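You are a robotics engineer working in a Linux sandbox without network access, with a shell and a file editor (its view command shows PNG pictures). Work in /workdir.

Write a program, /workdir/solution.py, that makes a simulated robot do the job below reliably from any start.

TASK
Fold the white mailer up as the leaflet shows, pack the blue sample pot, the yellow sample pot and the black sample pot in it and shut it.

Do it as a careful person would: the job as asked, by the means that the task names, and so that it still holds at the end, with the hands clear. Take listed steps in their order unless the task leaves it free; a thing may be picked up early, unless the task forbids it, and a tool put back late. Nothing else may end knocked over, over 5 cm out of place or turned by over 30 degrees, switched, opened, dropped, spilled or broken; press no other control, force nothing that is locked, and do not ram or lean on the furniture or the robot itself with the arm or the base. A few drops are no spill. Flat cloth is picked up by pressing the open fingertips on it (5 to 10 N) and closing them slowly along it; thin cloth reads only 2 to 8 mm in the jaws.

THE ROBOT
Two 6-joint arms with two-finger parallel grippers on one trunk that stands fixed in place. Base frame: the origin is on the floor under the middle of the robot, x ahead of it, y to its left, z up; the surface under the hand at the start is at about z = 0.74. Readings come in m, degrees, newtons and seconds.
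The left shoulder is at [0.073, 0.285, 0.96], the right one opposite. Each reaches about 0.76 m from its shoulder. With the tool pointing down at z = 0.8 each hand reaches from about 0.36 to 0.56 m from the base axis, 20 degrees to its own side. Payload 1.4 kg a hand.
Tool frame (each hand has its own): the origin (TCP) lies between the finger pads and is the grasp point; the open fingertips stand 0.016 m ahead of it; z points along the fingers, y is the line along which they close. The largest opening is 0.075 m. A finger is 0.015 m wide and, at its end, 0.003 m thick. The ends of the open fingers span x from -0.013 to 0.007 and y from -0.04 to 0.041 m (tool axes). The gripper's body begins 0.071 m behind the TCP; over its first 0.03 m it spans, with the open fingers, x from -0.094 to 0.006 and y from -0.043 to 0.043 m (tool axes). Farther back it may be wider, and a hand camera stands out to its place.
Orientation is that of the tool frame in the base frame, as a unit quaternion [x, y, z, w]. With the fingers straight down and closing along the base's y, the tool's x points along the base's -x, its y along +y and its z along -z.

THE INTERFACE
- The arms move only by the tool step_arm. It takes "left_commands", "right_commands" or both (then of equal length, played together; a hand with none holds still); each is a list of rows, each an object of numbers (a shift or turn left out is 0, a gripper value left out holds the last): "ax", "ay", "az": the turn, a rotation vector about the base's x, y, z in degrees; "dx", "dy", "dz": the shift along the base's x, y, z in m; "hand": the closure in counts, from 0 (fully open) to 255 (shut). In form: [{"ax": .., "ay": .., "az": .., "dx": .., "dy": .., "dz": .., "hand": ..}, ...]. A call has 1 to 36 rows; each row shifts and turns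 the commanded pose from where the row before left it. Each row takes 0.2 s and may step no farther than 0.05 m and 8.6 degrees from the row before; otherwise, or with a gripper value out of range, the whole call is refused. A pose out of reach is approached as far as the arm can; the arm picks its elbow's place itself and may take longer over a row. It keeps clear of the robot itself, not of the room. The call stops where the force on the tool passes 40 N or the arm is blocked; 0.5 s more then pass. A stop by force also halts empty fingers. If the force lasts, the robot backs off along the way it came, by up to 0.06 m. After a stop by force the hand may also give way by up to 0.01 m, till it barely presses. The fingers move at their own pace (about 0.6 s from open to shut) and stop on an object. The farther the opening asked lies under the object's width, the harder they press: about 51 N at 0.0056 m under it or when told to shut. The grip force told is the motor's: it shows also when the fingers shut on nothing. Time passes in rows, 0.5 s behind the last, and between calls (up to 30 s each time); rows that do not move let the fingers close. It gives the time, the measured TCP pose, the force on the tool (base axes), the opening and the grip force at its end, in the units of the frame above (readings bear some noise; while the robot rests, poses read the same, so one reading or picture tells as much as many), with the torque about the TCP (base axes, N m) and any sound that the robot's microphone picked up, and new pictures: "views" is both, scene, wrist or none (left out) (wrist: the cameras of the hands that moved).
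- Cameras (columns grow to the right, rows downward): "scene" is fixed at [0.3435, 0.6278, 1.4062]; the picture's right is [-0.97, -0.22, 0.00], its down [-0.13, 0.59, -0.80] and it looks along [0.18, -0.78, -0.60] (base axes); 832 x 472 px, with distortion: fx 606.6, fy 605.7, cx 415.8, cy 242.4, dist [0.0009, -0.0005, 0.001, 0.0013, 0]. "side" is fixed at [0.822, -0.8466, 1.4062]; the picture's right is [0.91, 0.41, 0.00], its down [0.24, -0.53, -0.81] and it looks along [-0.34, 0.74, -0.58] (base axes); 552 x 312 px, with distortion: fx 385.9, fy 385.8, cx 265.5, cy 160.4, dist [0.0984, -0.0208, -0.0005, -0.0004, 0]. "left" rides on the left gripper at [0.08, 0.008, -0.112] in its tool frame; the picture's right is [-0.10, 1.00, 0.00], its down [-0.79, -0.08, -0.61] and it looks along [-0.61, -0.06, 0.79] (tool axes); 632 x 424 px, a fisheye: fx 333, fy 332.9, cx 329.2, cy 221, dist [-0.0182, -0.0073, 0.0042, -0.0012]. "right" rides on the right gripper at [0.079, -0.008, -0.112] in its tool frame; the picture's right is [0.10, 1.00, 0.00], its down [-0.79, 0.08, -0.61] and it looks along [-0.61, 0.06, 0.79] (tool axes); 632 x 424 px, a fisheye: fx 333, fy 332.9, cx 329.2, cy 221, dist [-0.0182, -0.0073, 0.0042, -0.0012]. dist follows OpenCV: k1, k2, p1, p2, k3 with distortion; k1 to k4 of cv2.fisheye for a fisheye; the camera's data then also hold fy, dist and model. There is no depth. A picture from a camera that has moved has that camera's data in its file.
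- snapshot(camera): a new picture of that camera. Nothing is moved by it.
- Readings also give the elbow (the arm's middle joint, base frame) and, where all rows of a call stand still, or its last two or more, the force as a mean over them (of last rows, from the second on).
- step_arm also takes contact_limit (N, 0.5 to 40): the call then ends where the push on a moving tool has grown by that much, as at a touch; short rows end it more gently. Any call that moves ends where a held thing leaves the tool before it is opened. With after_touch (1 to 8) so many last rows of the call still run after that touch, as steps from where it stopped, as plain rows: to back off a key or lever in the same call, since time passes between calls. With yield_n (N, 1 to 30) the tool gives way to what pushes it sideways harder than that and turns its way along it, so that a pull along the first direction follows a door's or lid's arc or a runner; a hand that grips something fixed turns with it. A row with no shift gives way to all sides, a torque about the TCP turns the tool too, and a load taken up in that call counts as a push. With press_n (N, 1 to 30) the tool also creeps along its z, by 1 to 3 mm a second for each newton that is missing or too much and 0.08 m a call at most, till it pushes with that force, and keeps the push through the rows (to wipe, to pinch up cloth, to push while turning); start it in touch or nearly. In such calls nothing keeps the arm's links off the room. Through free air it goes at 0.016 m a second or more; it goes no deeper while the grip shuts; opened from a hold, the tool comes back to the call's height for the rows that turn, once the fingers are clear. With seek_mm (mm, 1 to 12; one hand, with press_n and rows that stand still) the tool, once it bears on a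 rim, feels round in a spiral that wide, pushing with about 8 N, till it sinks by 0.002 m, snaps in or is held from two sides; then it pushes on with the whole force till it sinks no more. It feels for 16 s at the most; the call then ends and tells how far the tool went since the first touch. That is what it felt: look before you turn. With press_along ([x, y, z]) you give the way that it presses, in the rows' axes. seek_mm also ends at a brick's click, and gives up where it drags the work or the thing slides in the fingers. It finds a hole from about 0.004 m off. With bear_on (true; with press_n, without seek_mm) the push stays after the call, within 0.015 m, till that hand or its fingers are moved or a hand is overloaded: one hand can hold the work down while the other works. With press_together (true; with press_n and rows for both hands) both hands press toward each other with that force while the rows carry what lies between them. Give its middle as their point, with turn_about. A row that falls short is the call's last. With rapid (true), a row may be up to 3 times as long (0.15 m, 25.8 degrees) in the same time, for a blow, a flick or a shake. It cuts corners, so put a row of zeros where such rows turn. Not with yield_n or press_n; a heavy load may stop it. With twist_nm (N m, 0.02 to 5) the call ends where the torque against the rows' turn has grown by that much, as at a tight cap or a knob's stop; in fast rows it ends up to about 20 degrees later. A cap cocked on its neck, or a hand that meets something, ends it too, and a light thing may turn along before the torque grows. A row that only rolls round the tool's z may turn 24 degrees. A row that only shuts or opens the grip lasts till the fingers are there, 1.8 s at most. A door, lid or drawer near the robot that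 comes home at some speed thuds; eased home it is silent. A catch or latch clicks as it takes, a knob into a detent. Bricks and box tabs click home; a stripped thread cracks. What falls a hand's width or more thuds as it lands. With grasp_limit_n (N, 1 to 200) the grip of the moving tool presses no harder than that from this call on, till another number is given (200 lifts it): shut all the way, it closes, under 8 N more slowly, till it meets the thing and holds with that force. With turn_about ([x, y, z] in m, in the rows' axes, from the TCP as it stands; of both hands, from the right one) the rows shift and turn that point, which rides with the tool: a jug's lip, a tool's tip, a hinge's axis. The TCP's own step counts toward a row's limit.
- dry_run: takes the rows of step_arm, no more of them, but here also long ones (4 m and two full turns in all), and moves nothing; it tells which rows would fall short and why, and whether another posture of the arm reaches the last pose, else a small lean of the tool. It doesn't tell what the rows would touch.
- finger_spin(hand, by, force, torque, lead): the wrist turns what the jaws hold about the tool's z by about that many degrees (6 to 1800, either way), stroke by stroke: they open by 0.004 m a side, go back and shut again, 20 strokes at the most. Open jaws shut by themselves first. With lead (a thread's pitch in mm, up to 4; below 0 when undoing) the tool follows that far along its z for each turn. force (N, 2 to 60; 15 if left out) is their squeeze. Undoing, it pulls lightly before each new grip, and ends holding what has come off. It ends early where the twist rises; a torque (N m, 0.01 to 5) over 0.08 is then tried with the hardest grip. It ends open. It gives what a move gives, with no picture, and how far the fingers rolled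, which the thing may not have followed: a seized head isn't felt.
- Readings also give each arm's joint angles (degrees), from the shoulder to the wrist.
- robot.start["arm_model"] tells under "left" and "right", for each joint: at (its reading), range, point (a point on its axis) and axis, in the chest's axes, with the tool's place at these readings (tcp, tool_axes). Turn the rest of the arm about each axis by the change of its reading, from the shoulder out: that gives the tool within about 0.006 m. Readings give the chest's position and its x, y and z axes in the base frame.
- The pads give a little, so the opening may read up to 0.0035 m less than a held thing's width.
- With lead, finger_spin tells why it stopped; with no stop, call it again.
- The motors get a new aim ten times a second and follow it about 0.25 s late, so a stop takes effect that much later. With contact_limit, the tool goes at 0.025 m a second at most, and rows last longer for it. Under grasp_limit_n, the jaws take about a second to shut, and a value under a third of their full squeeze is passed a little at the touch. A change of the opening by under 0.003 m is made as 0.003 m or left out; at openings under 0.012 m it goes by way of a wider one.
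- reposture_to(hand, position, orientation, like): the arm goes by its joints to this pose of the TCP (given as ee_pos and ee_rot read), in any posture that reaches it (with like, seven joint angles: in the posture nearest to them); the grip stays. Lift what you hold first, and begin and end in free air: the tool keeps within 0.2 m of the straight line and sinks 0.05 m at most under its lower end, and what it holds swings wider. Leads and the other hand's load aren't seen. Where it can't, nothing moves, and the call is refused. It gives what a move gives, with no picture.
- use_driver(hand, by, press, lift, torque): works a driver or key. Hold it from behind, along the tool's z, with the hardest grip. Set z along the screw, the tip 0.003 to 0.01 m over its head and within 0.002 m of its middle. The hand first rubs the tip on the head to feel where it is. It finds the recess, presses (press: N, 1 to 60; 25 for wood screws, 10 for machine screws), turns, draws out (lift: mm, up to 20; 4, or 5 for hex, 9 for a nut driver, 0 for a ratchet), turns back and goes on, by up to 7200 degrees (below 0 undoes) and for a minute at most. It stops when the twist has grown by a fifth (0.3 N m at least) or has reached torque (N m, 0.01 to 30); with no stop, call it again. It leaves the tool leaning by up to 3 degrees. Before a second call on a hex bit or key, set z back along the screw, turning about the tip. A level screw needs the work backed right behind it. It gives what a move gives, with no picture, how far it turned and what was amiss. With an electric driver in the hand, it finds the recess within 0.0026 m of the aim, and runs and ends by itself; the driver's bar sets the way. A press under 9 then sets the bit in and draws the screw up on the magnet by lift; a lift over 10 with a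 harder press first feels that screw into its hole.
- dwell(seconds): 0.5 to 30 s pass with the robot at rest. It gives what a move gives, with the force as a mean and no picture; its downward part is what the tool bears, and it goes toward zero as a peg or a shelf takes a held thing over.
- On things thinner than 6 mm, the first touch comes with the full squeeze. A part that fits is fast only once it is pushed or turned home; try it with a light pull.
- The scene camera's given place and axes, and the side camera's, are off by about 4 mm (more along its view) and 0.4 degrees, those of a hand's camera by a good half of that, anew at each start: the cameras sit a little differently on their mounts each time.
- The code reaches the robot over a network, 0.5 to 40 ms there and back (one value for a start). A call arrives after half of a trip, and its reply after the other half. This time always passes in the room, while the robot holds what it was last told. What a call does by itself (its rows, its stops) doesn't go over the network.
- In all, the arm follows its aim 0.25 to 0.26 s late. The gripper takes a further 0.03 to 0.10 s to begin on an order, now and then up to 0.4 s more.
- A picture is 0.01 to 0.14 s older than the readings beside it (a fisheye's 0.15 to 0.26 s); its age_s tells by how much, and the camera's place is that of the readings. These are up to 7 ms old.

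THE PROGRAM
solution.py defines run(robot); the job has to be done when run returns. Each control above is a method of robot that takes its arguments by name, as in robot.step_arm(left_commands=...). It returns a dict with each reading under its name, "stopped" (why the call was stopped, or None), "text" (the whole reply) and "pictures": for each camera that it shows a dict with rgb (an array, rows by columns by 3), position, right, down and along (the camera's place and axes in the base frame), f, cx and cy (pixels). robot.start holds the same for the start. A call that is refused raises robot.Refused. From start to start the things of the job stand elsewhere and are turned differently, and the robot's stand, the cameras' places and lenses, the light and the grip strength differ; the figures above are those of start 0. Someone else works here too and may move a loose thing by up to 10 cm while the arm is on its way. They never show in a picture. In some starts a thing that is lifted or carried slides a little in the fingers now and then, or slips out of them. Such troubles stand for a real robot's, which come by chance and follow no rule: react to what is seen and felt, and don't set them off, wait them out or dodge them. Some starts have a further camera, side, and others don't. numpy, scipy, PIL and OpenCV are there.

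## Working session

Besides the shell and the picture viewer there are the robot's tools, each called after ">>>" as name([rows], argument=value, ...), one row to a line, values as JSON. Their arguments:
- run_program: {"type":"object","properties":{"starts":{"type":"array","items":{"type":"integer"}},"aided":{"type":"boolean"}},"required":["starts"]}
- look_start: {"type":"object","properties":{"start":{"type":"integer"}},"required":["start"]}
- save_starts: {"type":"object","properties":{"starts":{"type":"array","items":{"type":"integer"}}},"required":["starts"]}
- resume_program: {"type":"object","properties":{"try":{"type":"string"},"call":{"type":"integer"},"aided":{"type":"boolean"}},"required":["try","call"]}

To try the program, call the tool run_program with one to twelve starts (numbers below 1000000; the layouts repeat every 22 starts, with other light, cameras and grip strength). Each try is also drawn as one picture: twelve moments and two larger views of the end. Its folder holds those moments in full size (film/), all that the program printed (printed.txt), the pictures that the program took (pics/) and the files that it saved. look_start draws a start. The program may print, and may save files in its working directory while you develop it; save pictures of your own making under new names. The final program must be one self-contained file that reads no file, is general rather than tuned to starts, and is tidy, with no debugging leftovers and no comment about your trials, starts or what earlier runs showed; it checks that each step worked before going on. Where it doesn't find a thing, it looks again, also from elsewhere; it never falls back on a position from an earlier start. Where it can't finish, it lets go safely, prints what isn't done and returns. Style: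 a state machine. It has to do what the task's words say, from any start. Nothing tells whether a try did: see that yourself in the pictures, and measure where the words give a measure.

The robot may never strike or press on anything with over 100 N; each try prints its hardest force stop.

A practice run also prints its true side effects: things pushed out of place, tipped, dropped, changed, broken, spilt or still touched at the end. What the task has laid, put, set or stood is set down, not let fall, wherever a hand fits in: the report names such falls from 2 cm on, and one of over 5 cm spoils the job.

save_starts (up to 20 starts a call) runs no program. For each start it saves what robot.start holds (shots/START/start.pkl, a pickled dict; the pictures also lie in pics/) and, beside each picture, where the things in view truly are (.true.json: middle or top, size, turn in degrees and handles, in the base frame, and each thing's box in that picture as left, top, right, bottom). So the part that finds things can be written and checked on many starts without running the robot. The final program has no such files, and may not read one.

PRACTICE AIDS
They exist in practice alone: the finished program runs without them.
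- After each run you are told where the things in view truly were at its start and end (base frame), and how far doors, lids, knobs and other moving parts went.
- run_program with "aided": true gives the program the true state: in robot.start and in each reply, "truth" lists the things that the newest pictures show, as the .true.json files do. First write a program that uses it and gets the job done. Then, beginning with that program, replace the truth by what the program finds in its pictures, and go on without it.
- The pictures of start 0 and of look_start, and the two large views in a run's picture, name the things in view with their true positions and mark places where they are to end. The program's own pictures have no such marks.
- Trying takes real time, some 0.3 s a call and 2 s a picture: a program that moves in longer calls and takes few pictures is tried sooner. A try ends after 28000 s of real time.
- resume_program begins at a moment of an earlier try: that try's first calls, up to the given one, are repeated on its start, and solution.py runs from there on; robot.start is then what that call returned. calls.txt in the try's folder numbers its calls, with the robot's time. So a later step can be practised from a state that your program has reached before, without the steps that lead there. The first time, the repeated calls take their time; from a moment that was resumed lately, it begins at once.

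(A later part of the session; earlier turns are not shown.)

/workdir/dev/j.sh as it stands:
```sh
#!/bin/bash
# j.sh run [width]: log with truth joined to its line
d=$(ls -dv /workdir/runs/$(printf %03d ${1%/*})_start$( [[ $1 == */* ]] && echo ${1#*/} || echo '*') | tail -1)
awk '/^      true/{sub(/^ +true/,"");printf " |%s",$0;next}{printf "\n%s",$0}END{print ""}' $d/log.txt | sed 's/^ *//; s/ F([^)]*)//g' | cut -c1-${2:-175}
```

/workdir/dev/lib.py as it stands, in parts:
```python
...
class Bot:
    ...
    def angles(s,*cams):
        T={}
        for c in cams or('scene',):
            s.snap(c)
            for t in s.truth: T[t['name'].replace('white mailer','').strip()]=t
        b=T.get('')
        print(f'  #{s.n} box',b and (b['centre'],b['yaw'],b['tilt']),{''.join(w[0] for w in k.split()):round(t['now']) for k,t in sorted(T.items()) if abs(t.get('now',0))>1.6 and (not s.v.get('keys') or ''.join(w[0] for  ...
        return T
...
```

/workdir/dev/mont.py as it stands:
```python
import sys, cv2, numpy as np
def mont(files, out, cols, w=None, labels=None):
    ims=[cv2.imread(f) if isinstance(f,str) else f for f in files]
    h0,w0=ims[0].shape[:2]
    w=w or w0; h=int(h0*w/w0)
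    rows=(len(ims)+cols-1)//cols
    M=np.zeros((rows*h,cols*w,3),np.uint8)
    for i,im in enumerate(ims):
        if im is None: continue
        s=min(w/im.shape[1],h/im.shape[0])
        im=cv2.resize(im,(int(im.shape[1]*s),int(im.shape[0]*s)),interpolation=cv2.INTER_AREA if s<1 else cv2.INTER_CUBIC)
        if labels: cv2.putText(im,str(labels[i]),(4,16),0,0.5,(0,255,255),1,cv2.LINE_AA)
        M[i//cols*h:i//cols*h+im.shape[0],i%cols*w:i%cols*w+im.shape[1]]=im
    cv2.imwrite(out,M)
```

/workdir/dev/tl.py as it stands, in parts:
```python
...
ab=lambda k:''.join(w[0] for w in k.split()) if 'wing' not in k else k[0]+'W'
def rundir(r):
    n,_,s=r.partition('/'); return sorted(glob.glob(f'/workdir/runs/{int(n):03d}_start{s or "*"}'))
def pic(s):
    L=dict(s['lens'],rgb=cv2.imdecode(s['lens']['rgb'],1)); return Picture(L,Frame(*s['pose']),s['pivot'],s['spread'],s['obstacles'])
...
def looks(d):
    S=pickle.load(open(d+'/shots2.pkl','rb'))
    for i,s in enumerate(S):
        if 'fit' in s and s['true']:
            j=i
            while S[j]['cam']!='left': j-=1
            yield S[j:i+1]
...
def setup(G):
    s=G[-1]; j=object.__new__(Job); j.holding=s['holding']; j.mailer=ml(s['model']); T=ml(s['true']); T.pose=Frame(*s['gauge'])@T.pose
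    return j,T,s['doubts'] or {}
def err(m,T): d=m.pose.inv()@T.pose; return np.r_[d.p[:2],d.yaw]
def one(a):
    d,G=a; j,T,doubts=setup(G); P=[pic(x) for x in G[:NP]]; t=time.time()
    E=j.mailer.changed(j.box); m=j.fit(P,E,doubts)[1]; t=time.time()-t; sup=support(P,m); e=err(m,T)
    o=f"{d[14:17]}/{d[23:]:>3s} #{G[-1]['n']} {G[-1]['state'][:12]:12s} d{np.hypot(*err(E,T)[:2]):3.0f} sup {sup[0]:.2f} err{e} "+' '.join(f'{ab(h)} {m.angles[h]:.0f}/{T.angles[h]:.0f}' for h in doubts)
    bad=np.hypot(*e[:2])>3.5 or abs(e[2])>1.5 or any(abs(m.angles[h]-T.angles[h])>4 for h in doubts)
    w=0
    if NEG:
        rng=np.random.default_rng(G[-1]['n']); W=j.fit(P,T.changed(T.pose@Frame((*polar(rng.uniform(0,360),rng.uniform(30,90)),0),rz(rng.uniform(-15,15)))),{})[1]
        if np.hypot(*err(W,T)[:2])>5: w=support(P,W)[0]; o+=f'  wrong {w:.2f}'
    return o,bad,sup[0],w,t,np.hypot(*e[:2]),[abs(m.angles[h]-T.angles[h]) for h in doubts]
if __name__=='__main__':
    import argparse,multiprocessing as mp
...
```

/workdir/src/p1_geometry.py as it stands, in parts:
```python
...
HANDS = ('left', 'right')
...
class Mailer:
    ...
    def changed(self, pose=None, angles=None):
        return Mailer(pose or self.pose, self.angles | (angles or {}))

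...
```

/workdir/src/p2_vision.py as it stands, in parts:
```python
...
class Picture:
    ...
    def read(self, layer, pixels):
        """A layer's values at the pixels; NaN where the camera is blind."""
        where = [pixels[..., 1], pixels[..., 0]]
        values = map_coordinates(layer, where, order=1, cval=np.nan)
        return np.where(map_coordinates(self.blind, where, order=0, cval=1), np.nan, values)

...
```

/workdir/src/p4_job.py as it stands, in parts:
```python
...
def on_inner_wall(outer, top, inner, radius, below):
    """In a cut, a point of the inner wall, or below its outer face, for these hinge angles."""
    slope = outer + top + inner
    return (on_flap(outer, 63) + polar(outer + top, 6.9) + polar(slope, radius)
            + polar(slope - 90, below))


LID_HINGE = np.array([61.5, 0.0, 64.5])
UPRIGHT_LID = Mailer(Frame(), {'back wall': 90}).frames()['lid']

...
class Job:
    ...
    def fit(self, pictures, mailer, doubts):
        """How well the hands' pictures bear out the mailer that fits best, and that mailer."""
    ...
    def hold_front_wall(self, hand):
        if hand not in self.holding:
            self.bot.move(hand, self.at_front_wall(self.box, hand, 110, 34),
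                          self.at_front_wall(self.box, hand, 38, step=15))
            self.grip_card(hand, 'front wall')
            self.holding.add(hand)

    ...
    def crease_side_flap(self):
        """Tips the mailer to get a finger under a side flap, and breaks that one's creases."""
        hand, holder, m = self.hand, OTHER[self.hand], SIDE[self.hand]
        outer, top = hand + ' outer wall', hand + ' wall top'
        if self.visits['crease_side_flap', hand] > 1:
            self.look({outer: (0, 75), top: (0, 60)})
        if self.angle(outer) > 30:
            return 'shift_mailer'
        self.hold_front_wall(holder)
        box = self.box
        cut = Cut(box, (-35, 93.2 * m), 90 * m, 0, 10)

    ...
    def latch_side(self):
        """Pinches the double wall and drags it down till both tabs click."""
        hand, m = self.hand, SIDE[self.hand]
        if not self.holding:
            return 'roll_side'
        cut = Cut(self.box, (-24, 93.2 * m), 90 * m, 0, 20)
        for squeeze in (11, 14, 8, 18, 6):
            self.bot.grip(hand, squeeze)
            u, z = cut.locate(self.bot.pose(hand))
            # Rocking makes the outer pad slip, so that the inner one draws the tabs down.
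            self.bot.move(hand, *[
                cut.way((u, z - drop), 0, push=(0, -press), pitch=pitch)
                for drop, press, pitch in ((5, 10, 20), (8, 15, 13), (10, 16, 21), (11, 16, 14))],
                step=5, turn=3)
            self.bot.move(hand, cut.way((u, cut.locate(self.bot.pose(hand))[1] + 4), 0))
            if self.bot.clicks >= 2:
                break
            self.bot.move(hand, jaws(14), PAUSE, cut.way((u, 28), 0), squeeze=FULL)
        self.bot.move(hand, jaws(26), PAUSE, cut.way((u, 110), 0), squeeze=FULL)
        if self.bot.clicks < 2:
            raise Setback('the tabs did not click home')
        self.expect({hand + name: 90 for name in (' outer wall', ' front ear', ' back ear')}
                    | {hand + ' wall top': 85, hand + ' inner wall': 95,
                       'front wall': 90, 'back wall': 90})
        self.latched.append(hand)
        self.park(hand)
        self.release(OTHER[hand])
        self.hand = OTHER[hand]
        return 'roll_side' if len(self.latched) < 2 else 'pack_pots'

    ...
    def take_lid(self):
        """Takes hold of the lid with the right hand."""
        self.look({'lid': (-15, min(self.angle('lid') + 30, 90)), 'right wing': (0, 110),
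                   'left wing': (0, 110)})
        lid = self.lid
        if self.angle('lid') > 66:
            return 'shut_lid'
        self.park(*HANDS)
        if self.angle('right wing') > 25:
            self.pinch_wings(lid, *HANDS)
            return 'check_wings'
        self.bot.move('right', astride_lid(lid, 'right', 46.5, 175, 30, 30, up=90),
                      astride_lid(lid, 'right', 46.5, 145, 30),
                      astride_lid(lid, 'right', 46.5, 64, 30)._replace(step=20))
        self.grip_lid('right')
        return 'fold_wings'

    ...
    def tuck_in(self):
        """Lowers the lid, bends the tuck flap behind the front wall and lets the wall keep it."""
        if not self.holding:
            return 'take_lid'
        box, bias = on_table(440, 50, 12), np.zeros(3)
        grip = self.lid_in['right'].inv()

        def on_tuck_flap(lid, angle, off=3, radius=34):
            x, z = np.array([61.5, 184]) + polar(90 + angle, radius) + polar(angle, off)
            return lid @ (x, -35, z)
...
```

```bash
cd /workdir; dev/j.sh 89 160 | tail -n +10
```

```text
#410 r(55 -64 128) o(91 70 0.0) e(-1 1 0) w2.2 | [-3.8  1.3  0.5] 0 l -0 tf 0 lW 1 rW -0
#411 t=708 real=13 == fold_wings right
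#412 l(58 117 128) o(-89 66 -0.9) e(0 1 -2) w27.9 | [-3.7  0.3  0.6] 0 l -0 tf 0 lW 1 rW -0
#414 l(57 116 128) o(-89 66 -0.8) e(-0 1 -2) w2.4 | [-3.8  1.3  0.3] 0 l -1 tf 0 lW 1 rW -1
#416 l(27 73 129) o(18 65 0.2) e(-1 1 -1) w2.5 | [-1.7  0.4 -0.7] 0 l -1 tf 0 lW 108 rW -2
#418 l(-14 133 156) o(-33 66 -0.5) e(3 0 -1) w24.1 | [-0.7  0.5 -0.6] 0 l -0 tf 0 lW 54 rW -2
#420 l(80 121 127) o(-90 72 -1.1) e(-0 0 -4) w64.1 | [-0.7  0.5 -0.4] 0 l -0 tf 0 lW 54 rW -2
#422 l(54 47 129) o(-90 72 -1.2) e(0 8 -6) w14.4 | [-1.6 -0.6  0.3] 0 l -1 tf 0 lW 161 rW -1
#424 l(56 47 129) o(-90 72 -1.6) e(-2 5 -4) w7.0 | [-2.6 -0.7  0.4] 0 l -1 tf 0 lW 172 rW -1
#426 l(56 47 129) o(-90 72 -1.5) e(-2 5 -4) w7.0 | [-2.6 -0.7  0.4] 0 l -1 tf 0 lW 172 rW -1
#428 l(56 47 129) o(-90 72 -1.4) e(-0 0 -0) w6.9 | [-2.6 -0.7  0.6] 0 l -1 tf 0 lW 172 rW -1
#430 r(48 -150 142) o(91 53 0.8) e(-7 1 -7) w26.3 | [-2.6 -0.7  0.6] 0 l -1 tf 0 lW 172 rW -0
#432 r(55 -114 129) o(90 64 -0.4) e(-4 1 -1) w29.3 | [-2.6 -1.7  0.7] 0 l -1 tf 0 lW 172 rW -0
#434 r(56 -114 127) o(89 64 -0.2) e(-3 1 -2) w2.4 | [-2.6 -0.7  0.5] 0 l -0 tf 0 lW 172 rW 2
#436 r(25 -70 129) o(-17 64 -0.0) e(-5 3 -1) w2.4 | [-2.6 -0.7  0.4] 0 l -1 tf 0 lW 172 rW 107
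#438 r(-18 -133 154) o(34 64 -0.4) e(-4 -0 -3) w24.4 | [-1.6 -1.6  1.4] 0 l -1 tf 0 lW 172 rW 53
#440 r(73 -123 126) o(90 70 0.1) e(-7 -0 -5) w64.4 | [-1.6 -1.6  1.4] 0 l -1 tf 0 lW 172 rW 53
#442 r(53 -52 128) o(89 70 -0.4) e(-1 -10 -7) w14.4 | [-1.8  1.4  0.5] 0 l -1 tf 0 lW 172 rW 155
#444 r(55 -51 128) o(90 70 -0.0) e(-3 -7 -5) w5.7 | [-2.9  2.3 -0.3] 0 l -1 tf 0 lW 172 rW 172
#446 r(54 -51 127) o(90 70 0.1) e(-3 -7 -6) w5.0 | [-2.   3.4 -0.7] 0 l -0 tf 0 lW 172 rW 172
#448 r(53 -51 128) o(90 70 -0.6) e(-1 -0 1) w5.0 | [-2.   3.4 -1.4] 0 l 0 tf 0 lW 172 rW 172
#449 t=761 real=121 == check_wings right
#450 r(51 -58 127) o(91 70 -0.5) e(-7 4 -1) w14.1 | [-3.6 -1.7  0.4] 0 l -1 tf 0 lW 172 rW 155
#452 r(52 -59 128) o(91 70 -0.4) e(-7 2 -1) w4.8 | [-5.6 -1.9 -0.8] 0 l -0 tf 0 lW 172 rW 172
#454 r(50 -58 128) o(92 70 -1.3) e(-1 1 1) w4.8 | [-4.5 -2.8 -0.7] 0 l 0 tf 0 lW 172 rW 172
#456 l(55 145 143) o(-90 55 -1.0) e(0 -2 -4) w26.0 | [-4.6 -1.8 -1.5] 0 l 1 tf 0 lW 104 rW 172
#458 l(-93 143 189) o(-56 28 -0.1) e(2 1 -1) w74.9
#460 look (387 5 -6) moved(-1 -2 -2) sup 0.77 err[-0.2  2.4  0.2] lbe 90/0 lW 105/104 lwt 98/82 liw 84/97 rW 174/172 rwt 91/81 riw 85/98
#460 t=770 real=143 == tuck_in right
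#461 l(-88 346 159) o(5 15 -0.2) e(3 -1 -1) w74.9 | [-0.2  2.4  0.2] 0 l 1 tf 0 lW 104 rW 172
#463 r(114 18 128) o(111 70 0.4) e(-6 -0 0) w4.8 | [42.  50.1 17.9] 0 l -0 tf 0 lW 104 rW 172
#465 r(62 2 97) o(114 64 -58.1) e(-6 -0 2) w4.8 | [44.8 52.4 17.1] 0 l 56 tf 0 lW 103 rW 172
#467 l(-65 -34 147) o(-0 9 0.3) e(1 0 -4) w0.0 | [-2.5  3.  -0.5] 0 l 56 tf 0 lW 103 rW 172
#469 l(-71 -34 136) o(0 15 -0.4) e(2 -2 14) w0.0 r(-1 -51 95) o(97 64 -58.5) e(-6 0 -0) w4.8 | [-2.5  3.  -0.3] 0 l 58 tf 14 lW 103 rW 172
#471 l(-59 -32 96) o(1 41 0.4) e(-9 1 5) w0.0 r(-3 -51 93) o(98 63 -59.3) e(11 -8 8) w4.8 | [-1.6  2.8  0. ] 0 l 60 tf 95 lW 103 rW 172
#473 l(-53 -39 88) o(0 50 -1.4) e(-16 -3 -7) w0.0 r(-1 -51 94) o(98 63 -59.1) e(17 -9 11) w4.8 | [-0.4  3.6 -0.3] 0 l 59 tf 111 lW 103 rW 172
tuck_in: injected
#475 l(-97 -35 119) o(0 49 -0.9) e(1 2 -7) w26.0 | [-7.6  8.1  1.5] 0 l 58 tf 56 lW 103 rW 172
#477 l(-97 -33 125) o(0 49 -0.5) e(0 1 -5) w26.0 | [-8.6  8.3  1.5] 0 l 58 tf 56 lW 103 rW 172
#479 l(-42 327 159) o(-12 15 0.1) e(1 1 -1) w75.0 | [-10.6   8.7   2.3] 0 l 58 tf 55 lW 103 rW 172
#481 r(-27 -101 104) o(98 63 -59.0) e(-5 0 -4) w30.7 | [-21.6 -10.5  -4.6] 0 l 34 tf 55 lW 103 rW 104
#483 r(-33 -100 133) o(99 62 -59.5) e(-5 0 -3) w30.7 | [-21.6 -10.5  -4.6] 0 l 34 tf 55 lW 103 rW 104
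#485 r(-199 -376 156) o(-11 14 -0.1) e(-6 2 -4) w75.0 | [-21.6 -10.5  -4.7] 0 l 34 tf 55 lW 103 rW 104
#486 t=800 real=192 == tuck_in right
#486 t=800 real=192 == take_lid right
#487 l(-50 163 190) o(-72 28 0.1) e(2 1 -0) w75.0 r(-120 -125 186) o(48 26 -0.2) e(-6 1 -4) w75.0
#490 look (421 35 7) moved(-22 -11 -5) sup 0.76 err[0.  0.2 0.6] l 33/34 tf 1/55 lbe 90/0 lW 101/103 lwt 102/82 liw 85/97 rW 103/104 rwt 92/81 riw 84/98
MISFIT tf 1/55 
#491 l(-53 333 158) o(-7 15 -0.1) e(-1 -0 -1) w75.0 r(-142 -379 155) o(-6 14 0.3) e(-4 2 -4) w75.0 | [0.  0.2 0.6] 0 l 34 tf 55 lW 103 rW 104
#493 l(37 124 127) o(-90 72 35.1) e(2 1 -3) w64.3 r(27 -121 125) o(90 70 -35.0) e(-7 0 -5) w64.3 | [0.  0.2 0.6] 0 l 34 tf 55 lW 103 rW 104
#495 l(15 44 121) o(-90 73 36.4) e(3 3 1) w12.5 r(8 -40 121) o(91 72 -37.6) e(-1 -2 2) w12.9 | [ 0.8 -1.9 -3. ] 0 l 35 tf 40 lW 166 rW 166
#497 l(16 44 123) o(-91 72 36.7) e(1 1 2) w6.9 r(11 -40 124) o(91 71 -38.1) e(-3 1 4) w7.4 | [ 1.7 -3.  -2.2] 1 l 36 tf 28 lW 172 rW 172
#499 l(16 44 123) o(-91 72 36.7) e(1 1 2) w6.9 | [ 2.7 -3.1 -2.1] 1 l 36 tf 28 lW 172 rW 172
#501 l(17 45 122) o(-91 72 37.0) e(1 1 -0) w6.9 | [ 2.7 -3.1 -2.1] 1 l 36 tf 28 lW 172 rW 172
#503 r(11 -40 124) o(91 71 -38.1) e(-3 1 4) w7.3 | [ 2.7 -3.1 -2.1] 1 l 36 tf 28 lW 172 rW 172
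#505 r(9 -41 126) o(91 70 -39.1) e(-2 -1 3) w7.3 | [ 1.4 -6.  -2.2] 2 l 36 tf 28 lW 172 rW 172
#506 t=822 real=223 == check_wings right
#507 r(8 -54 122) o(91 71 -37.8) e(-6 8 6) w14.3 | [ 0.4 -5.9 -1.4] 1 l 36 tf 35 lW 172 rW 159
#509 r(9 -55 123) o(91 71 -37.6) e(-5 7 7) w5.7 | [-0.6 -5.8 -2.2] 1 l 36 tf 36 lW 172 rW 172
#511 r(5 -54 124) o(91 71 -37.9) e(-4 1 1) w5.7 | [-2.7 -6.6 -3. ] 1 l 36 tf 36 lW 172 rW 172
#513 l(6 147 129) o(-91 55 35.4) e(2 -1 -1) w25.8 | [-1.6 -5.7 -4.1] 0 l 37 tf 42 lW 103 rW 172
#515 l(-69 156 190) o(-65 28 -0.0) e(1 1 0) w74.8
#517 look (420 29 3) moved(8 -6 -3) sup 0.79 err[ 0.6  0.6 -0.2] tf 1/42 lbe 90/0 lW 98/103 lwt 103/82 liw 85/97 rW 46/172 rwt 96/81 riw 82/98
MISFIT tf 1/42 lW 98/103 rW 46/172 
#518 l(-73 335 160) o(-3 15 -0.2) e(1 -0 -0) w74.8 | [-0.4  0.6 -0.1] 0 l 37 tf 42 lW 103 rW 172
#519 t=833 real=244 == fold_wings right
#520 l(29 122 126) o(-89 71 36.4) e(-2 1 -4) w63.7 | [-0.4  0.6 -0.1] 0 l 37 tf 43 lW 103 rW 172
#522 l(8 45 119) o(-90 72 37.0) e(1 5 1) w14.0 | [ 0.6  0.6 -0.3] 0 l 37 tf 43 lW 164 rW 172
#524 l(10 45 121) o(-90 72 38.0) e(-1 3 1) w7.6 | [ 0.6  0.6 -0.2] 0 l 37 tf 32 lW 172 rW 172
#526 l(11 45 121) o(-90 72 38.0) e(-1 3 1) w7.4 | [ 0.6  0.6 -0.2] 0 l 37 tf 32 lW 172 rW 172
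#528 l(11 46 122) o(-89 72 37.9) e(0 1 1) w7.4 | [-0.4  0.6 -0.2] 0 l 37 tf 32 lW 172 rW 172
#530 r(-5 -150 124) o(90 54 -38.1) e(-5 1 -4) w26.7 | [-1.5 -1.3  0.6] 0 l 36 tf 33 lW 172 rW 103
#532 r(25 -124 128) o(91 71 -38.2) e(-5 0 -1) w63.7 | [-0.5 -1.4  0.7] 0 l 36 tf 33 lW 172 rW 103
#534 r(8 -46 122) o(90 72 -40.0) e(1 -5 3) w14.1 | [ 0.5 -0.4  1. ] 0 l 36 tf 33 lW 172 rW 162
#536 r(11 -45 123) o(90 71 -39.3) e(-1 -1 3) w6.6 | [ 1.5 -0.5  1. ] 0 l 37 tf 32 lW 172 rW 172
#538 r(10 -45 123) o(90 71 -39.3) e(-1 -1 3) w6.6 | [ 1.5 -0.5  1. ] 0 l 37 tf 32 lW 172 rW 172
#540 r(9 -46 123) o(91 71 -39.8) e(-1 -1 1) w6.4 | [ 0.5 -0.4  0. ] 0 l 37 tf 30 lW 172 rW 172
#541 t=858 real=290 == check_wings right
#542 r(8 -57 121) o(91 71 -39.6) e(-5 8 7) w14.3 | [-0.6 -3.4  1.6] 0 l 36 tf 34 lW 172 rW 157
#544 r(9 -57 122) o(91 72 -39.8) e(-4 7 8) w5.2 | [ 0.5 -1.4  0.7] 1 l 38 tf 34 lW 172 rW 172
#546 r(6 -55 123) o(91 72 -40.2) e(-3 1 1) w5.2 | [-0.5 -1.4 -0.2] 1 l 38 tf 33 lW 172 rW 172
#548 l(2 147 130) o(-89 55 37.1) e(2 1 -0) w26.5 | [ 1.4 -2.4 -1.3] 1 l 39 tf 43 lW 103 rW 172
#550 l(-82 152 190) o(-61 27 -0.3) e(-2 1 -0) w74.6
#552 look (420 26 1) moved(7 0 -1) sup 0.81 err[1.  0.6 0.3] tf 1/43 lW 99/103 lwt 103/82 liw 85/97 rW 49/172 rwt 98/81 riw 81/98
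MISFIT tf 1/43 rW 49/172 
#553 l(-85 336 159) o(-0 14 0.0) e(-1 -0 -1) w74.6 | [1.  0.6 0.3] 1 l 39 tf 43 lW 103 rW 172
#554 t=870 real=314 == fold_wings right
#555 l(28 122 131) o(-89 70 39.0) e(1 2 -1) w63.8 | [1.  0.6 0.3] 1 l 39 tf 43 lW 103 rW 172
#557 l(7 44 118) o(-90 71 39.6) e(1 5 1) w14.1 | [ 2.  -1.4  0.1] 0 l 40 tf 42 lW 163 rW 172
#559 l(9 43 120) o(-90 71 40.6) e(-0 3 2) w7.6 | [ 3.  -1.4 -0. ] 0 l 40 tf 29 lW 172 rW 172
#561 l(9 43 120) o(-90 71 40.6) e(-0 3 2) w7.6 | [ 3.  -1.4 -0. ] 0 l 40 tf 29 lW 172 rW 172
#563 l(9 43 121) o(-90 71 40.6) e(-0 0 1) w7.6 | [ 2.  -1.4  0.1] 0 l 40 tf 29 lW 172 rW 172
#565 r(-5 -152 120) o(90 54 -41.0) e(-3 -0 -3) w26.0 | [ 1.  -3.4  0.4] 0 l 38 tf 30 lW 172 rW 103
#567 r(23 -125 126) o(90 71 -41.1) e(-4 1 -1) w63.8 | [ 1.  -3.4  0.4] 0 l 38 tf 30 lW 172 rW 103
#569 r(7 -48 120) o(90 73 -42.9) e(2 -5 4) w15.3 | [ 3.  -2.4  1.2] 0 l 39 tf 29 lW 172 rW 161
#571 r(8 -48 121) o(90 73 -42.5) e(-1 -2 4) w6.4 | [ 5.  -0.4  0.3] 1 l 40 tf 27 lW 172 rW 172
#573 r(8 -48 121) o(90 73 -42.5) e(-1 -2 4) w6.4 | [ 5.  -0.4  0.3] 1 l 40 tf 27 lW 172 rW 172
#575 r(6 -49 122) o(89 72 -43.0) e(-2 -2 1) w6.4 | [ 3.  -0.4 -0.7] 1 l 41 tf 27 lW 172 rW 172
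#576 t=894 real=359 == check_wings right
#577 r(6 -59 121) o(90 73 -43.0) e(-6 7 8) w13.9 | [-0.  -5.3  1.2] 0 l 39 tf 32 lW 172 rW 159
#579 r(7 -59 122) o(90 73 -42.9) e(-5 6 9) w6.2 | [ 1.  -4.4  0.4] 1 l 40 tf 31 lW 172 rW 172
#581 r(3 -58 123) o(89 73 -43.5) e(-4 1 1) w6.0 | [-0.  -4.3 -0.5] 1 l 40 tf 31 lW 172 rW 172
#583 l(-2 145 127) o(-90 54 39.2) e(1 1 -2) w26.5 | [ 3.  -4.4 -1.8] 1 l 42 tf 43 lW 103 rW 172
#585 l(-84 149 190) o(-59 27 0.0) e(-0 1 -0) w75.0
#587 look (423 21 -1) moved(11 -0 -2) sup 0.79 err[0.5 0.7 0.5] tf 1/43 lW 100/103 lwt 103/82 liw 85/97 rW 55/172 rwt 99/81 riw 80/98
MISFIT tf 1/43 rW 55/172 
#588 l(-98 337 161) o(2 14 0.3) e(1 -1 1) w75.0 | [0.5 0.7 0.5] 1 l 42 tf 43 lW 103 rW 172
#589 t=913 real=393 == fold_wings right
#590 l(24 122 131) o(-88 69 40.5) e(-1 3 0) w64.3 | [ 0.5  0.7 -0.1] 1 l 42 tf 43 lW 103 rW 172
#592 l(2 44 118) o(-89 70 41.8) e(-1 7 3) w14.6 | [ 0.5 -1.3 -0.1] 1 l 42 tf 43 lW 162 rW 172
#594 l(5 44 121) o(-89 70 42.6) e(-2 5 3) w7.6 | [ 1.5 -1.3 -0.3] 1 l 42 tf 29 lW 172 rW 172
#596 l(5 43 120) o(-89 70 42.6) e(-2 5 3) w7.6 | [ 1.5 -1.3 -0.3] 1 l 42 tf 29 lW 172 rW 172
#598 l(0 45 122) o(-87 70 41.6) e(-4 2 2) w7.8 | [-2.5  1.6  0.7] 2 l 42 tf 28 lW 172 rW 172
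#600 r(-11 -154 116) o(90 56 -43.4) e(-4 -1 -4) w26.2 | [-4.3 -5.4  3.5] 0 l 39 tf 29 lW 172 rW 103
#602 r(22 -124 124) o(91 72 -42.2) e(-4 -1 -0) w64.3 | [-3.3 -6.4  3.7] 1 l 39 tf 29 lW 172 rW 103
#604 r(5 -49 120) o(90 74 -44.6) e(4 -7 5) w12.0 | [-3.4 -4.4  3.7] 0 l 40 tf 28 lW 172 rW 168
#606 r(5 -47 120) o(90 74 -43.8) e(-0 -3 4) w7.7 | [-2.4 -3.4  3.5] 0 l 41 tf 27 lW 172 rW 172
#608 r(5 -47 120) o(90 74 -43.8) e(-1 -2 4) w7.6 | [-2.4 -3.4  3.5] 0 l 41 tf 27 lW 172 rW 172
#610 r(3 -48 121) o(90 74 -44.0) e(-2 -2 1) w7.6 | [-3.4 -4.4  2.6] 1 l 40 tf 27 lW 172 rW 172
#611 t=936 real=438 == check_wings right
#612 r(2 -58 120) o(90 75 -45.6) e(-4 7 10) w12.5 | [-6.3 -7.5  3.4] 0 l 40 tf 27 lW 172 rW 166
#614 r(2 -58 120) o(90 75 -44.5) e(-5 7 10) w6.4 | [-5.3 -6.5  2.7] 1 l 41 tf 27 lW 172 rW 172
#616 r(-2 -57 121) o(90 75 -44.7) e(-3 1 1) w6.4 | [-6.3 -7.5  1.8] 1 l 41 tf 27 lW 172 rW 172
#618 l(-15 147 131) o(-87 52 41.0) e(-1 4 3) w26.2 | [-2.3 -5.4 -0.4] 2 l 44 tf 43 lW 103 rW 172
#620 l(-88 150 192) o(-57 25 -0.2) e(-2 4 2) w75.0
#622 look (419 16 -2) moved(9 -2 -2) sup 0.78 err[ 1.8 -0.3  0.3] tf 1/43 lW 103/103 lwt 103/82 liw 85/97 rW 5/172 rwt 98/81 riw 79/98
MISFIT tf 1/43 rW 5/172 
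#623 l(-105 344 162) o(5 13 0.3) e(-3 2 2) w75.0 | [ 1.8 -0.3  0.3] 2 l 44 tf 43 lW 103 rW 172
#624 t=949 real=463 == fold_wings right
#625 l(21 124 130) o(-88 70 42.8) e(-2 5 -1) w63.7 | [ 1.8 -0.3 -0.1] 2 l 44 tf 43 lW 103 rW 172
#627 l(2 43 118) o(-89 71 44.2) e(1 6 3) w13.9 | [ 1.8 -1.3 -0.1] 1 l 44 tf 43 lW 163 rW 172
#629 l(5 43 120) o(-89 70 44.8) e(-0 4 3) w7.6 | [ 2.8 -1.2 -0.3] 1 l 44 tf 33 lW 172 rW 172
#631 l(4 43 119) o(-89 70 45.0) e(-1 4 3) w6.6 | [ 1.9 -2.3 -0.2] 1 l 44 tf 32 lW 172 rW 172
#633 l(-0 44 119) o(-88 70 44.3) e(-5 2 -0) w6.4 | [-2.2 -0.5  1.5] 1 l 44 tf 31 lW 172 rW 172
#635 r(-14 -152 115) o(90 56 -46.0) e(-6 -0 -3) w27.2 | [-3.8 -8.6  3.6] 0 l 42 tf 30 lW 172 rW 103
#637 r(1 -122 104) o(84 71 -43.5) e(-6 -3 -4) w27.2 | [-3.8 -8.6  3.7] 0 l 42 tf 30 lW 172 rW 103
#639 r(1 -122 103) o(84 71 -43.8) e(-6 -3 -4) w0.4 | [-2.8 -8.5  3.9] 0 l 42 tf 30 lW 172 rW 103
fold_wings: the wing is not in the jaws
#641 l(-19 97 132) o(-85 69 40.4) e(-2 1 -0) w32.1 | [-3.9 -7.6  4.7] 0 l 34 tf 30? lW 104 rW 103
#643 l(-21 100 136) o(-82 68 38.2) e(-1 3 0) w32.1 | [-3.9 -7.6  4.7] 0 l 34? tf 43 lW 104 rW 103
#645 l(-104 341 161) o(4 13 0.6) e(-1 1 1) w74.6 | [-3.9 -7.6  4.8] 0 l 34 tf 43 lW 104 rW 103
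#647 r(-25 -177 113) o(84 69 -44.3) e(-6 -1 -4) w26.5 | [-3.9 -7.6  4.8] 0 l 34 tf 43 lW 104 rW 103
#649 r(-30 -179 134) o(84 68 -44.8) e(-5 -2 -2) w26.5 | [-3.9 -7.6  4.8] 0 l 34 tf 43 lW 104 rW 103
#651 r(-81 -378 157) o(3 14 -0.4) e(-5 1 -3) w75.0 | [-3.9 -7.6  4.7] 0 l 34? tf 43 lW 104 rW 103
#652 t=980 real=511 == fold_wings right
#652 t=980 real=511 == take_lid right
#653 l(-93 147 190) o(-55 25 -0.3) e(-2 3 -0) w74.6 r(-87 -154 185) o(62 26 -0.3) e(-6 -3 -4) w75.0
#655 look (415 7 2) moved(-5 -8 4) sup 0.72 err[0.7 0.7 0.4] l 51/34 tf 1/43 lW 99/104 lwt 105/82 liw 83/97 rW 0/103 rwt 100/81 riw 78/98
MISFIT l 51/34 tf 1/43 rW 0/103 
#656 l(-73 357 162) o(0 13 0.5) e(-2 1 2) w74.6 r(-105 -364 156) o(-1 14 -0.0) e(-6 -0 -4) w75.0 | [0.7 0.7 0.4] 0 l 34 tf 43 lW 104 rW 103
#658 r(10 -65 106) o(90 70 -48.9) e(-4 -2 -3) w30.0 | [ 1.1 12.7  1.2] 0 l 34 tf 43 lW 103 rW 103
#660 r(9 -65 105) o(90 70 -48.9) e(-5 -2 -4) w0.0 | [ 1.1 13.7  1.2] 0 l 34 tf 43 lW 103 rW 103
take_lid: the lid is not in the jaws
#662 l(-88 360 219) o(4 10 1.1) e(-1 3 -2) w74.6 | [ 1.1 13.7  1.2] 0 l 34 tf 43 lW 103 rW 103
#664 l(-89 363 220) o(6 7 2.0) e(-0 3 1) w74.6 | [ 1.1 13.7  1.2] 0 l 34 tf 43 lW 103 rW 103
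#666 l(-74 360 162) o(1 12 0.7) e(-2 4 2) w74.6 | [ 1.1 13.7  1.2] 0 l 34 tf 43 lW 103 rW 103
#668 r(-11 -122 112) o(90 69 -49.4) e(-4 -1 -6) w26.0 | [ 1.1 13.7  1.2] 0 l 34 tf 43 lW 103 rW 103
#670 r(-15 -124 131) o(91 67 -49.9) e(-4 -2 -5) w26.0 | [ 1.1 13.7  1.2] 0 l 34 tf 43 lW 103 rW 103
#672 r(-104 -363 155) o(-1 14 -0.1) e(-5 1 -4) w75.0 | [ 1.1 13.7  1.1] 0 l 34 tf 43 lW 103 rW 103
#673 t=1001 real=533 == take_lid right
#674 l(-83 155 190) o(-59 25 -0.4) e(-3 4 -0) w74.6 r(-99 -146 184) o(58 26 -0.2) e(-8 -2 -5) w75.0
#676 look (414 20 3) moved(0 13 1) sup 0.77 err[0.9 0.8 0.4] bw 86/91 l 53/34 tf 1/43 lW 101/103 lwt 106/82 liw 82/97 rW 0/103 rwt 101/81 riw 77/98
MISFIT l 53/34 tf 1/43 rW 0/103 
#677 l(-69 347 162) o(-0 13 0.6) e(-2 3 1) w74.6 r(-110 -374 155) o(-2 13 0.2) e(-6 1 -5) w75.0 | [0.9 0.8 0.4] 0 l 34 tf 43 lW 103 rW 103
#679 r(10 -66 105) o(90 70 -49.4) e(-5 -2 -4) w30.2 | [ 1.4 12.8  1.4] 0 l 34 tf 43 lW 103 rW 103
#681 r(10 -66 106) o(90 71 -49.5) e(-5 -2 -3) w0.0 | [ 1.4 12.8  1.4] 0 l 34 tf 43 lW 103 rW 103
take_lid: the lid is not in the jaws
#683 l(-84 348 219) o(3 10 1.0) e(-1 2 -1) w74.6 | [ 1.4 12.8  1.4] 0 l 34 tf 43 lW 103 rW 103
#685 l(-85 350 221) o(6 7 1.9) e(-1 2 2) w74.6 | [ 1.4 12.8  1.4] 0 l 34 tf 43 lW 103 rW 103
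#687 l(-67 348 163) o(0 13 1.0) e(0 4 3) w74.6 | [ 1.4 12.8  1.4] 0 l 34 tf 43 lW 103 rW 103
#689 r(-10 -120 113) o(90 69 -50.0) e(-4 1 -5) w26.0 | [ 1.4 12.8  1.4] 0 l 34 tf 43 lW 103 rW 103
#691 r(-14 -119 134) o(90 68 -50.5) e(-3 1 -3) w26.0 | [ 1.4 12.8  1.4] 0 l 34 tf 43 lW 103 rW 103
#693 r(-110 -374 155) o(-2 14 0.1) e(-5 1 -4) w75.0 | [ 1.4 12.8  1.4] 0 l 34 tf 43 lW 103 rW 103
#694 t=1022 real=556 == take_lid right
#695 l(-81 157 192) o(-59 25 -0.2) e(-3 5 2) w74.6 r(-101 -145 185) o(57 26 -0.4) e(-8 -2 -4) w75.0
#697 look (414 32 4) moved(0 12 1) sup 0.74 err[1.3 0.8 0.6] l 56/34 tf 1/43 lW 107/103 lwt 106/82 liw 81/97 rW 0/103 rwt 103/81 riw 76/98
MISFIT l 56/34 tf 1/43 rW 0/103 
#698 l(-64 335 163) o(-1 13 0.4) e(-1 2 3) w74.6 r(-117 -384 156) o(-3 14 0.0) e(-7 1 -4) w75.0 | [1.3 0.8 0.6] 0 l 34 tf 43 lW 103 rW 103
#700 r(7 -65 104) o(90 70 -52.5) e(-5 -2 -2) w30.5 | [ 1.9 12.8  0.9] 0 l 34 tf 43 lW 103 rW 104
#702 r(7 -65 103) o(90 70 -52.3) e(-5 -1 -3) w0.0 | [ 1.9 12.8  1. ] 0 l 34 tf 43 lW 103 rW 104
take_lid: the lid is not in the jaws
#704 l(-78 340 222) o(2 10 1.2) e(-1 4 0) w74.6 | [ 1.9 12.8  1. ] 0 l 34 tf 43 lW 103 rW 104
#706 l(-80 343 224) o(5 7 2.0) e(-1 3 2) w74.6 | [ 1.9 12.8  1. ] 0 l 34 tf 43 lW 103 rW 104
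#708 l(-63 337 162) o(-0 13 1.1) e(-0 4 2) w74.6 | [ 1.9 12.8  1. ] 0 l 34 tf 43 lW 103 rW 104
#710 r(-14 -121 111) o(90 69 -53.0) e(-3 -1 -4) w26.0 | [ 1.9 12.8  1.6] 0 l 32 tf 43 lW 103 rW 104
#712 r(-17 -122 133) o(90 67 -53.6) e(-3 -1 -3) w26.0 | [ 1.9 12.8  1.6] 0 l 32 tf 43 lW 103 rW 104
#714 r(-115 -385 157) o(-2 14 -0.4) e(-5 1 -3) w74.8 | [ 1.9 12.8  1.5] 0 l 32 tf 43 lW 103 rW 104
#715 t=1044 real=577 == take_lid right
#716 l(-79 155 190) o(-60 25 -0.3) e(-3 3 -0) w74.6 r(-102 -144 185) o(56 26 -0.2) e(-7 -2 -4) w74.8
#718 look (414 44 5) moved(1 12 1) sup 0.78 err[1.  1.  0.7] bw 85/91 l 55/32 tf 1/43 lW 103/103 lwt 107/82 liw 79/97 rW 0/104 rwt 105/81 riw 74/98
MISFIT l 55/32 tf 1/43 rW 0/104 
#719 l(-62 327 161) o(-2 13 0.7) e(-2 4 1) w74.6 r(-122 -395 157) o(-4 14 -0.1) e(-5 1 -3) w74.8 | [1.  1.  0.7] 0 l 32 tf 43 lW 103 rW 104
#721 r(11 -67 105) o(90 70 -49.9) e(-5 -3 -3) w30.2 | [ 1.7 10.9  1.7] 0 l 32 tf 43 lW 103 rW 104
#723 r(11 -66 105) o(90 70 -50.1) e(-5 -2 -3) w0.0 | [ 1.7 10.9  1.7] 0 l 32 tf 43 lW 103 rW 104
take_lid: the lid is not in the jaws
#725 l(-76 330 220) o(1 10 1.2) e(-1 3 0) w74.6 | [ 1.7 10.9  1.7] 0 l 32 tf 43 lW 103 rW 104
#727 l(-77 334 222) o(4 7 2.1) e(-0 3 1) w74.6 | [ 1.7 10.9  1.7] 0 l 32 tf 43 lW 103 rW 104
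#729 l(-60 329 163) o(-1 13 1.0) e(-1 6 3) w74.6 | [ 1.7 10.9  1.7] 0 l 32 tf 43 lW 103 rW 104
#731 r(-10 -123 114) o(90 69 -50.6) e(-5 -2 -3) w26.0 | [ 1.7 10.9  2. ] 0 l 30 tf 43 lW 103 rW 104
#733 r(-14 -124 135) o(90 68 -51.3) e(-4 -1 -1) w26.0 | [ 1.7 10.9  2. ] 0 l 30 tf 43 lW 103 rW 104
#735 r(-122 -395 155) o(-4 14 -0.1) e(-5 1 -5) w75.0 | [ 1.7 10.9  1.9] 0 l 30 tf 43 lW 103 rW 104
#736 t=1065 real=601 == take_lid right
#737 l(-74 160 190) o(-61 25 -0.3) e(-1 6 0) w74.6 r(-106 -142 185) o(56 26 -0.4) e(-9 -2 -5) w75.0
#739 look (415 55 6) moved(2 11 1) sup 0.73 err[0.2 0.2 0.4] bw 85/91 l 53/30 tf 1/43 lW 101/103 lwt 109/82 liw 78/97 rW 18/104 rwt 106/81 riw 73/98
MISFIT l 53/30 tf 1/43 rW 18/104 
#740 l(-55 315 161) o(-3 13 0.5) e(-2 2 1) w74.6 r(-135 -405 156) o(-5 14 0.1) e(-6 -1 -3) w75.0 | [0.2 0.2 0.4] 0 l 30 tf 43 lW 103 rW 104
#742 r(12 -67 107) o(90 70 -48.5) e(-5 -4 -2) w30.2 | [ 1.1 10.1  1.7] 0 l 30 tf 43 lW 103 rW 104
#744 r(12 -67 106) o(90 70 -48.5) e(-5 -3 -3) w0.0 | [ 1.1 10.1  1.6] 0 l 30 tf 43 lW 103 rW 104
take_lid: the lid is not in the jaws
#746 l(-69 318 220) o(-0 10 1.1) e(-1 2 -1) w74.6 | [ 1.1 10.1  1.6] 0 l 30 tf 43 lW 103 rW 104
#748 l(-70 322 222) o(3 7 2.0) e(-0 3 2) w74.6 | [ 1.1 10.1  1.6] 0 l 30 tf 43 lW 103 rW 104
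#750 l(-53 317 163) o(-2 13 1.0) e(-0 4 2) w74.6 | [ 1.1 10.1  1.6] 0 l 30 tf 43 lW 103 rW 104
#752 r(-8 -121 114) o(90 68 -49.0) e(-4 1 -5) w26.0 | [ 2.1 10.1  1.7] 0 l 29 tf 43 lW 103 rW 103
#754 r(-13 -121 132) o(91 67 -49.9) e(-5 0 -4) w26.0 | [ 2.1 10.1  1.7] 0 l 29 tf 43 lW 103 rW 103
#756 r(-133 -401 157) o(-5 14 -0.2) e(-5 2 -3) w75.0 | [ 2.1 10.1  1.7] 0 l 29 tf 43 lW 103 rW 103
#757 t=1086 real=625 == take_lid right
#758 l(-70 161 189) o(-63 25 -0.0) e(-1 5 -1) w74.6 r(-108 -139 188) o(54 26 -0.5) e(-8 -1 -2) w75.0
#760 look (415 65 8) moved(2 10 2) sup 0.75 err[0.5 0.5 0.1] bw 86/91 l 53/29 tf 1/43 lW -1/103 lwt 110/82 liw 77/97 rW 15/103 rwt 106/81 riw 71/98
MISFIT l 53/29 tf 1/43 lW -1/103 rW 15/103 
#761 l(-49 305 162) o(-5 13 0.7) e(-3 1 1) w74.6 r(-148 -409 157) o(-7 14 0.1) e(-7 0 -3) w75.0 | [0.5 0.5 0.1] 0 l 29 tf 43 lW 103 rW 103
#763 r(10 -66 106) o(90 70 -49.4) e(-5 -3 -3) w30.2 | [ 0.7 10.5  1.8] 0 l 30 tf 43 lW 103 rW 104
#765 r(10 -65 106) o(90 70 -49.3) e(-5 -2 -2) w0.0 | [ 0.7 10.5  1.8] 0 l 30 tf 43 lW 103 rW 104
take_lid: the lid is not in the jaws
#767 l(-65 309 220) o(-2 10 1.4) e(-2 3 -1) w74.6 | [ 0.7 10.5  1.8] 0 l 30 tf 43 lW 103 rW 104
#769 l(-68 314 221) o(1 7 2.3) e(-2 4 1) w74.6 | [ 0.7 10.5  1.8] 0 l 30 tf 43 lW 103 rW 104
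#771 l(-47 310 164) o(-4 13 1.0) e(-1 5 4) w74.6 | [ 0.7 10.5  1.8] 0 l 30 tf 43 lW 103 rW 104
#773 r(-8 -120 115) o(90 69 -49.5) e(-2 1 -4) w26.0 | [ 1.8 11.4  1.9] 0 l 28 tf 43 lW 103 rW 104
#775 r(-11 -119 134) o(90 67 -50.3) e(-2 -0 -3) w26.0 | [ 1.8 11.4  1.9] 0 l 28 tf 43 lW 103 rW 104
#777 r(-145 -409 158) o(-6 14 0.1) e(-5 1 -2) w75.0 | [ 1.8 11.4  2. ] 0 l 28 tf 43 lW 103 rW 104
STUCK take_lid it kept failing
#779 l(-63 312 220) o(-1 10 1.6) e(-2 2 -2) w74.6 | [ 1.8 11.4  2. ] 0 l 28 tf 43 lW 103 rW 104
#781 l(-65 315 221) o(1 8 2.5) e(-2 2 0) w74.6 | [ 1.8 11.4  2. ] 0 l 28 tf 43 lW 103 rW 104
#783 l(-46 309 163) o(-4 13 1.2) e(0 5 3) w74.6 | [ 1.8 11.4  2. ] 0 l 28 tf 43 lW 103 rW 104
#785 r(-165 -404 212) o(-6 12 0.2) e(-5 3 -3) w75.0 | [ 1.8 11.4  2.1] 0 l 28 tf 43 lW 103 rW 104
#787 r(-169 -404 212) o(-6 11 0.2) e(-4 0 -1) w75.0 | [ 1.8 11.4  2.1] 0 l 28 tf 43 lW 103 rW 104
#789 r(-145 -410 161) o(-7 14 -0.3) e(-4 -0 0) w75.0 | [ 1.8 11.4  2. ] 0 l 28 tf 43 lW 103 rW 104
#790 t=1115 real=659 end
```

```bash
cd /workdir; cat > dev/t4.py <<'E'
import sys; sys.argv=['x']; exec(open('/workdir/dev/tl.py').read().split("if __name__")[0])
import multiprocessing as mp
def f(a):
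    d,G=a; j,T,doubts=setup(G); P=[pic(x) for x in G[:2]]; o=f"#{G[-1]['n']}"
    for tf in (25,55,70):
        E=T.changed(angles={'lid':58,'tuck flap':tf,'left wing':103,'right wing':172})
        D={'lid':(-15,88),'right wing':(0,110),'left wing':(0,110)}
        sh,m=j.fit(P,E,D)
        o+=f" | {sh:.2f} "+' '.join(f"{ab(h)} {m.angles[h]:.0f}/{T.angles[h]:.0f}" for h in D)
    return o
L=[(d,G) for r in ('89',) for d in rundir(r) for G in looks(d) if G[-1]['state']=='take_lid' and G[-1]['n']>450]
print(*mp.Pool(2).map(f,L),sep='\n')
E
python3 dev/t4.py
```

```text
#490 | 0.81 l 32/34 rW 103/104 lW 103/103 | 0.86 l 32/34 rW 103/104 lW 103/103 | 0.82 l 32/34 rW 102/104 lW 101/103
#655 | 0.83 l 33/34 rW 103/103 lW 103/104 | 0.87 l 33/34 rW 102/103 lW 103/104 | 0.82 l 33/34 rW 102/103 lW 102/104
#676 | 0.84 l 33/34 rW 104/103 lW 102/103 | 0.88 l 33/34 rW 104/103 lW 103/103 | 0.83 l 32/34 rW 103/103 lW 102/103
#697 | 0.84 l 32/34 rW 103/103 lW 103/103 | 0.82 l 32/34 rW 103/103 lW 102/103 | 0.82 l 32/34 rW 103/103 lW 102/103
#718 | 0.86 l 30/32 rW 104/104 lW 103/103 | 0.83 l 30/32 rW 103/104 lW 102/103 | 0.82 l 30/32 rW 103/104 lW 102/103
#739 | 0.86 l 28/30 rW 104/104 lW 103/103 | 0.83 l 27/30 rW 103/104 lW 103/103 | 0.81 l 28/30 rW 103/104 lW 9/103
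#760 | 0.85 l 27/29 rW 105/103 lW 104/103 | 0.81 l 27/29 rW 104/103 lW 103/103 | 0.80 l 27/29 rW 104/103 lW 103/103
```

```bash
cd /workdir; cat > dev/t4.py <<'E'
import sys; sys.argv=['x']; exec(open('/workdir/dev/tl.py').read().split("if __name__")[0])
import multiprocessing as mp
_r=refine; MODE=[0]
def refine(p,m,loose,slack,r):
    if MODE[0]: slack={k:v for k,v in slack.items() if k in ('lid','tuck flap') or 'wing' in k}
    return _r(p,m,loose,slack,r)
def f(a):
    d,G=a; j,T,doubts=setup(G); P=[pic(x) for x in G[:2]]; out=[]
    for mode,top,inn in ((0,None,None),(1,82,98),(1,90,90),(1,96,84)):
        MODE[0]=mode; E=j.mailer.changed(j.box)
        if mode: E=E.changed(angles={h+k:v for h in HANDS for k,v in ((' wall top',top),(' inner wall',inn),(' outer wall',90))}|{'front wall':90,'back wall':90})
        sh,m=j.fit(P,E,doubts); out.append([sh,*abs(err(m,T)),abs(m.angles['lid']-T.angles['lid'])])
    return G[-1]['state']+'H'*len(G[-1]['holding']),out
L=[(d,G) for r in ('86',) for d in rundir(r) for G in looks(d) if G[-1]['state'] in ('pack_pots','fold_wings','check')]
R=mp.Pool(2).map(f,L); np.set_printoptions(precision=2)
for s in sorted({r[0] for r in R}):
    A=np.array([r[1] for r in R if r[0]==s]); print(s,len(A)); 
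    for k in range(4): print('  ',A[:,k].mean(0),A[:,k].max(0)[1:],A[:,k,0].min().round(2))
E
time python3 dev/t4.py
```

```text
check 26
   [0.77 1.54 2.09 0.82 4.2 ] [11.87  6.93  9.91  8.08] 0.35
   [0.8  1.34 2.24 0.45 2.83] [3.65 7.35 1.09 7.58] 0.73
   [0.8  1.29 2.15 0.45 3.11] [3.56 7.2  1.13 7.63] 0.73
   [0.8  1.23 2.1  0.45 3.4 ] [3.47 6.9  1.13 7.6 ] 0.73
fold_wings 12
   [0.8  0.74 0.65 0.3  3.15] [2.35 1.77 0.53 4.47] 0.75
   [0.79 0.78 0.65 0.3  2.26] [2.52 1.5  0.52 3.19] 0.74
   [0.8  0.74 0.64 0.29 2.28] [2.42 1.59 0.53 3.29] 0.75
   [0.8  0.73 0.66 0.29 2.28] [2.34 1.7  0.52 3.26] 0.74
fold_wingsH 12
   [0.74 0.99 2.53 0.39 2.28] [2.13 4.88 0.98 4.65] 0.68
   [0.75 0.95 2.31 0.38 1.89] [2.21 4.67 0.9  3.85] 0.69
   [0.75 0.95 2.26 0.38 1.87] [2.26 4.8  0.91 3.8 ] 0.69
   [0.72 0.97 2.23 0.37 1.9 ] [2.33 4.88 0.94 3.81] 0.66
pack_pots 49
   [0.77 0.82 0.72 0.3  3.29] [2.58 1.97 0.83 4.21] 0.68
   [0.76 0.82 0.7  0.3  2.8 ] [2.66 2.12 0.85 3.7 ] 0.68
   [0.77 0.8  0.7  0.3  2.82] [2.58 1.84 0.84 3.69] 0.68
   [0.77 0.77 0.73 0.3  2.83] [2.52 1.84 0.84 3.67] 0.68
real	0m50.876s
user	1m38.052s
sys	0m0.616s
```

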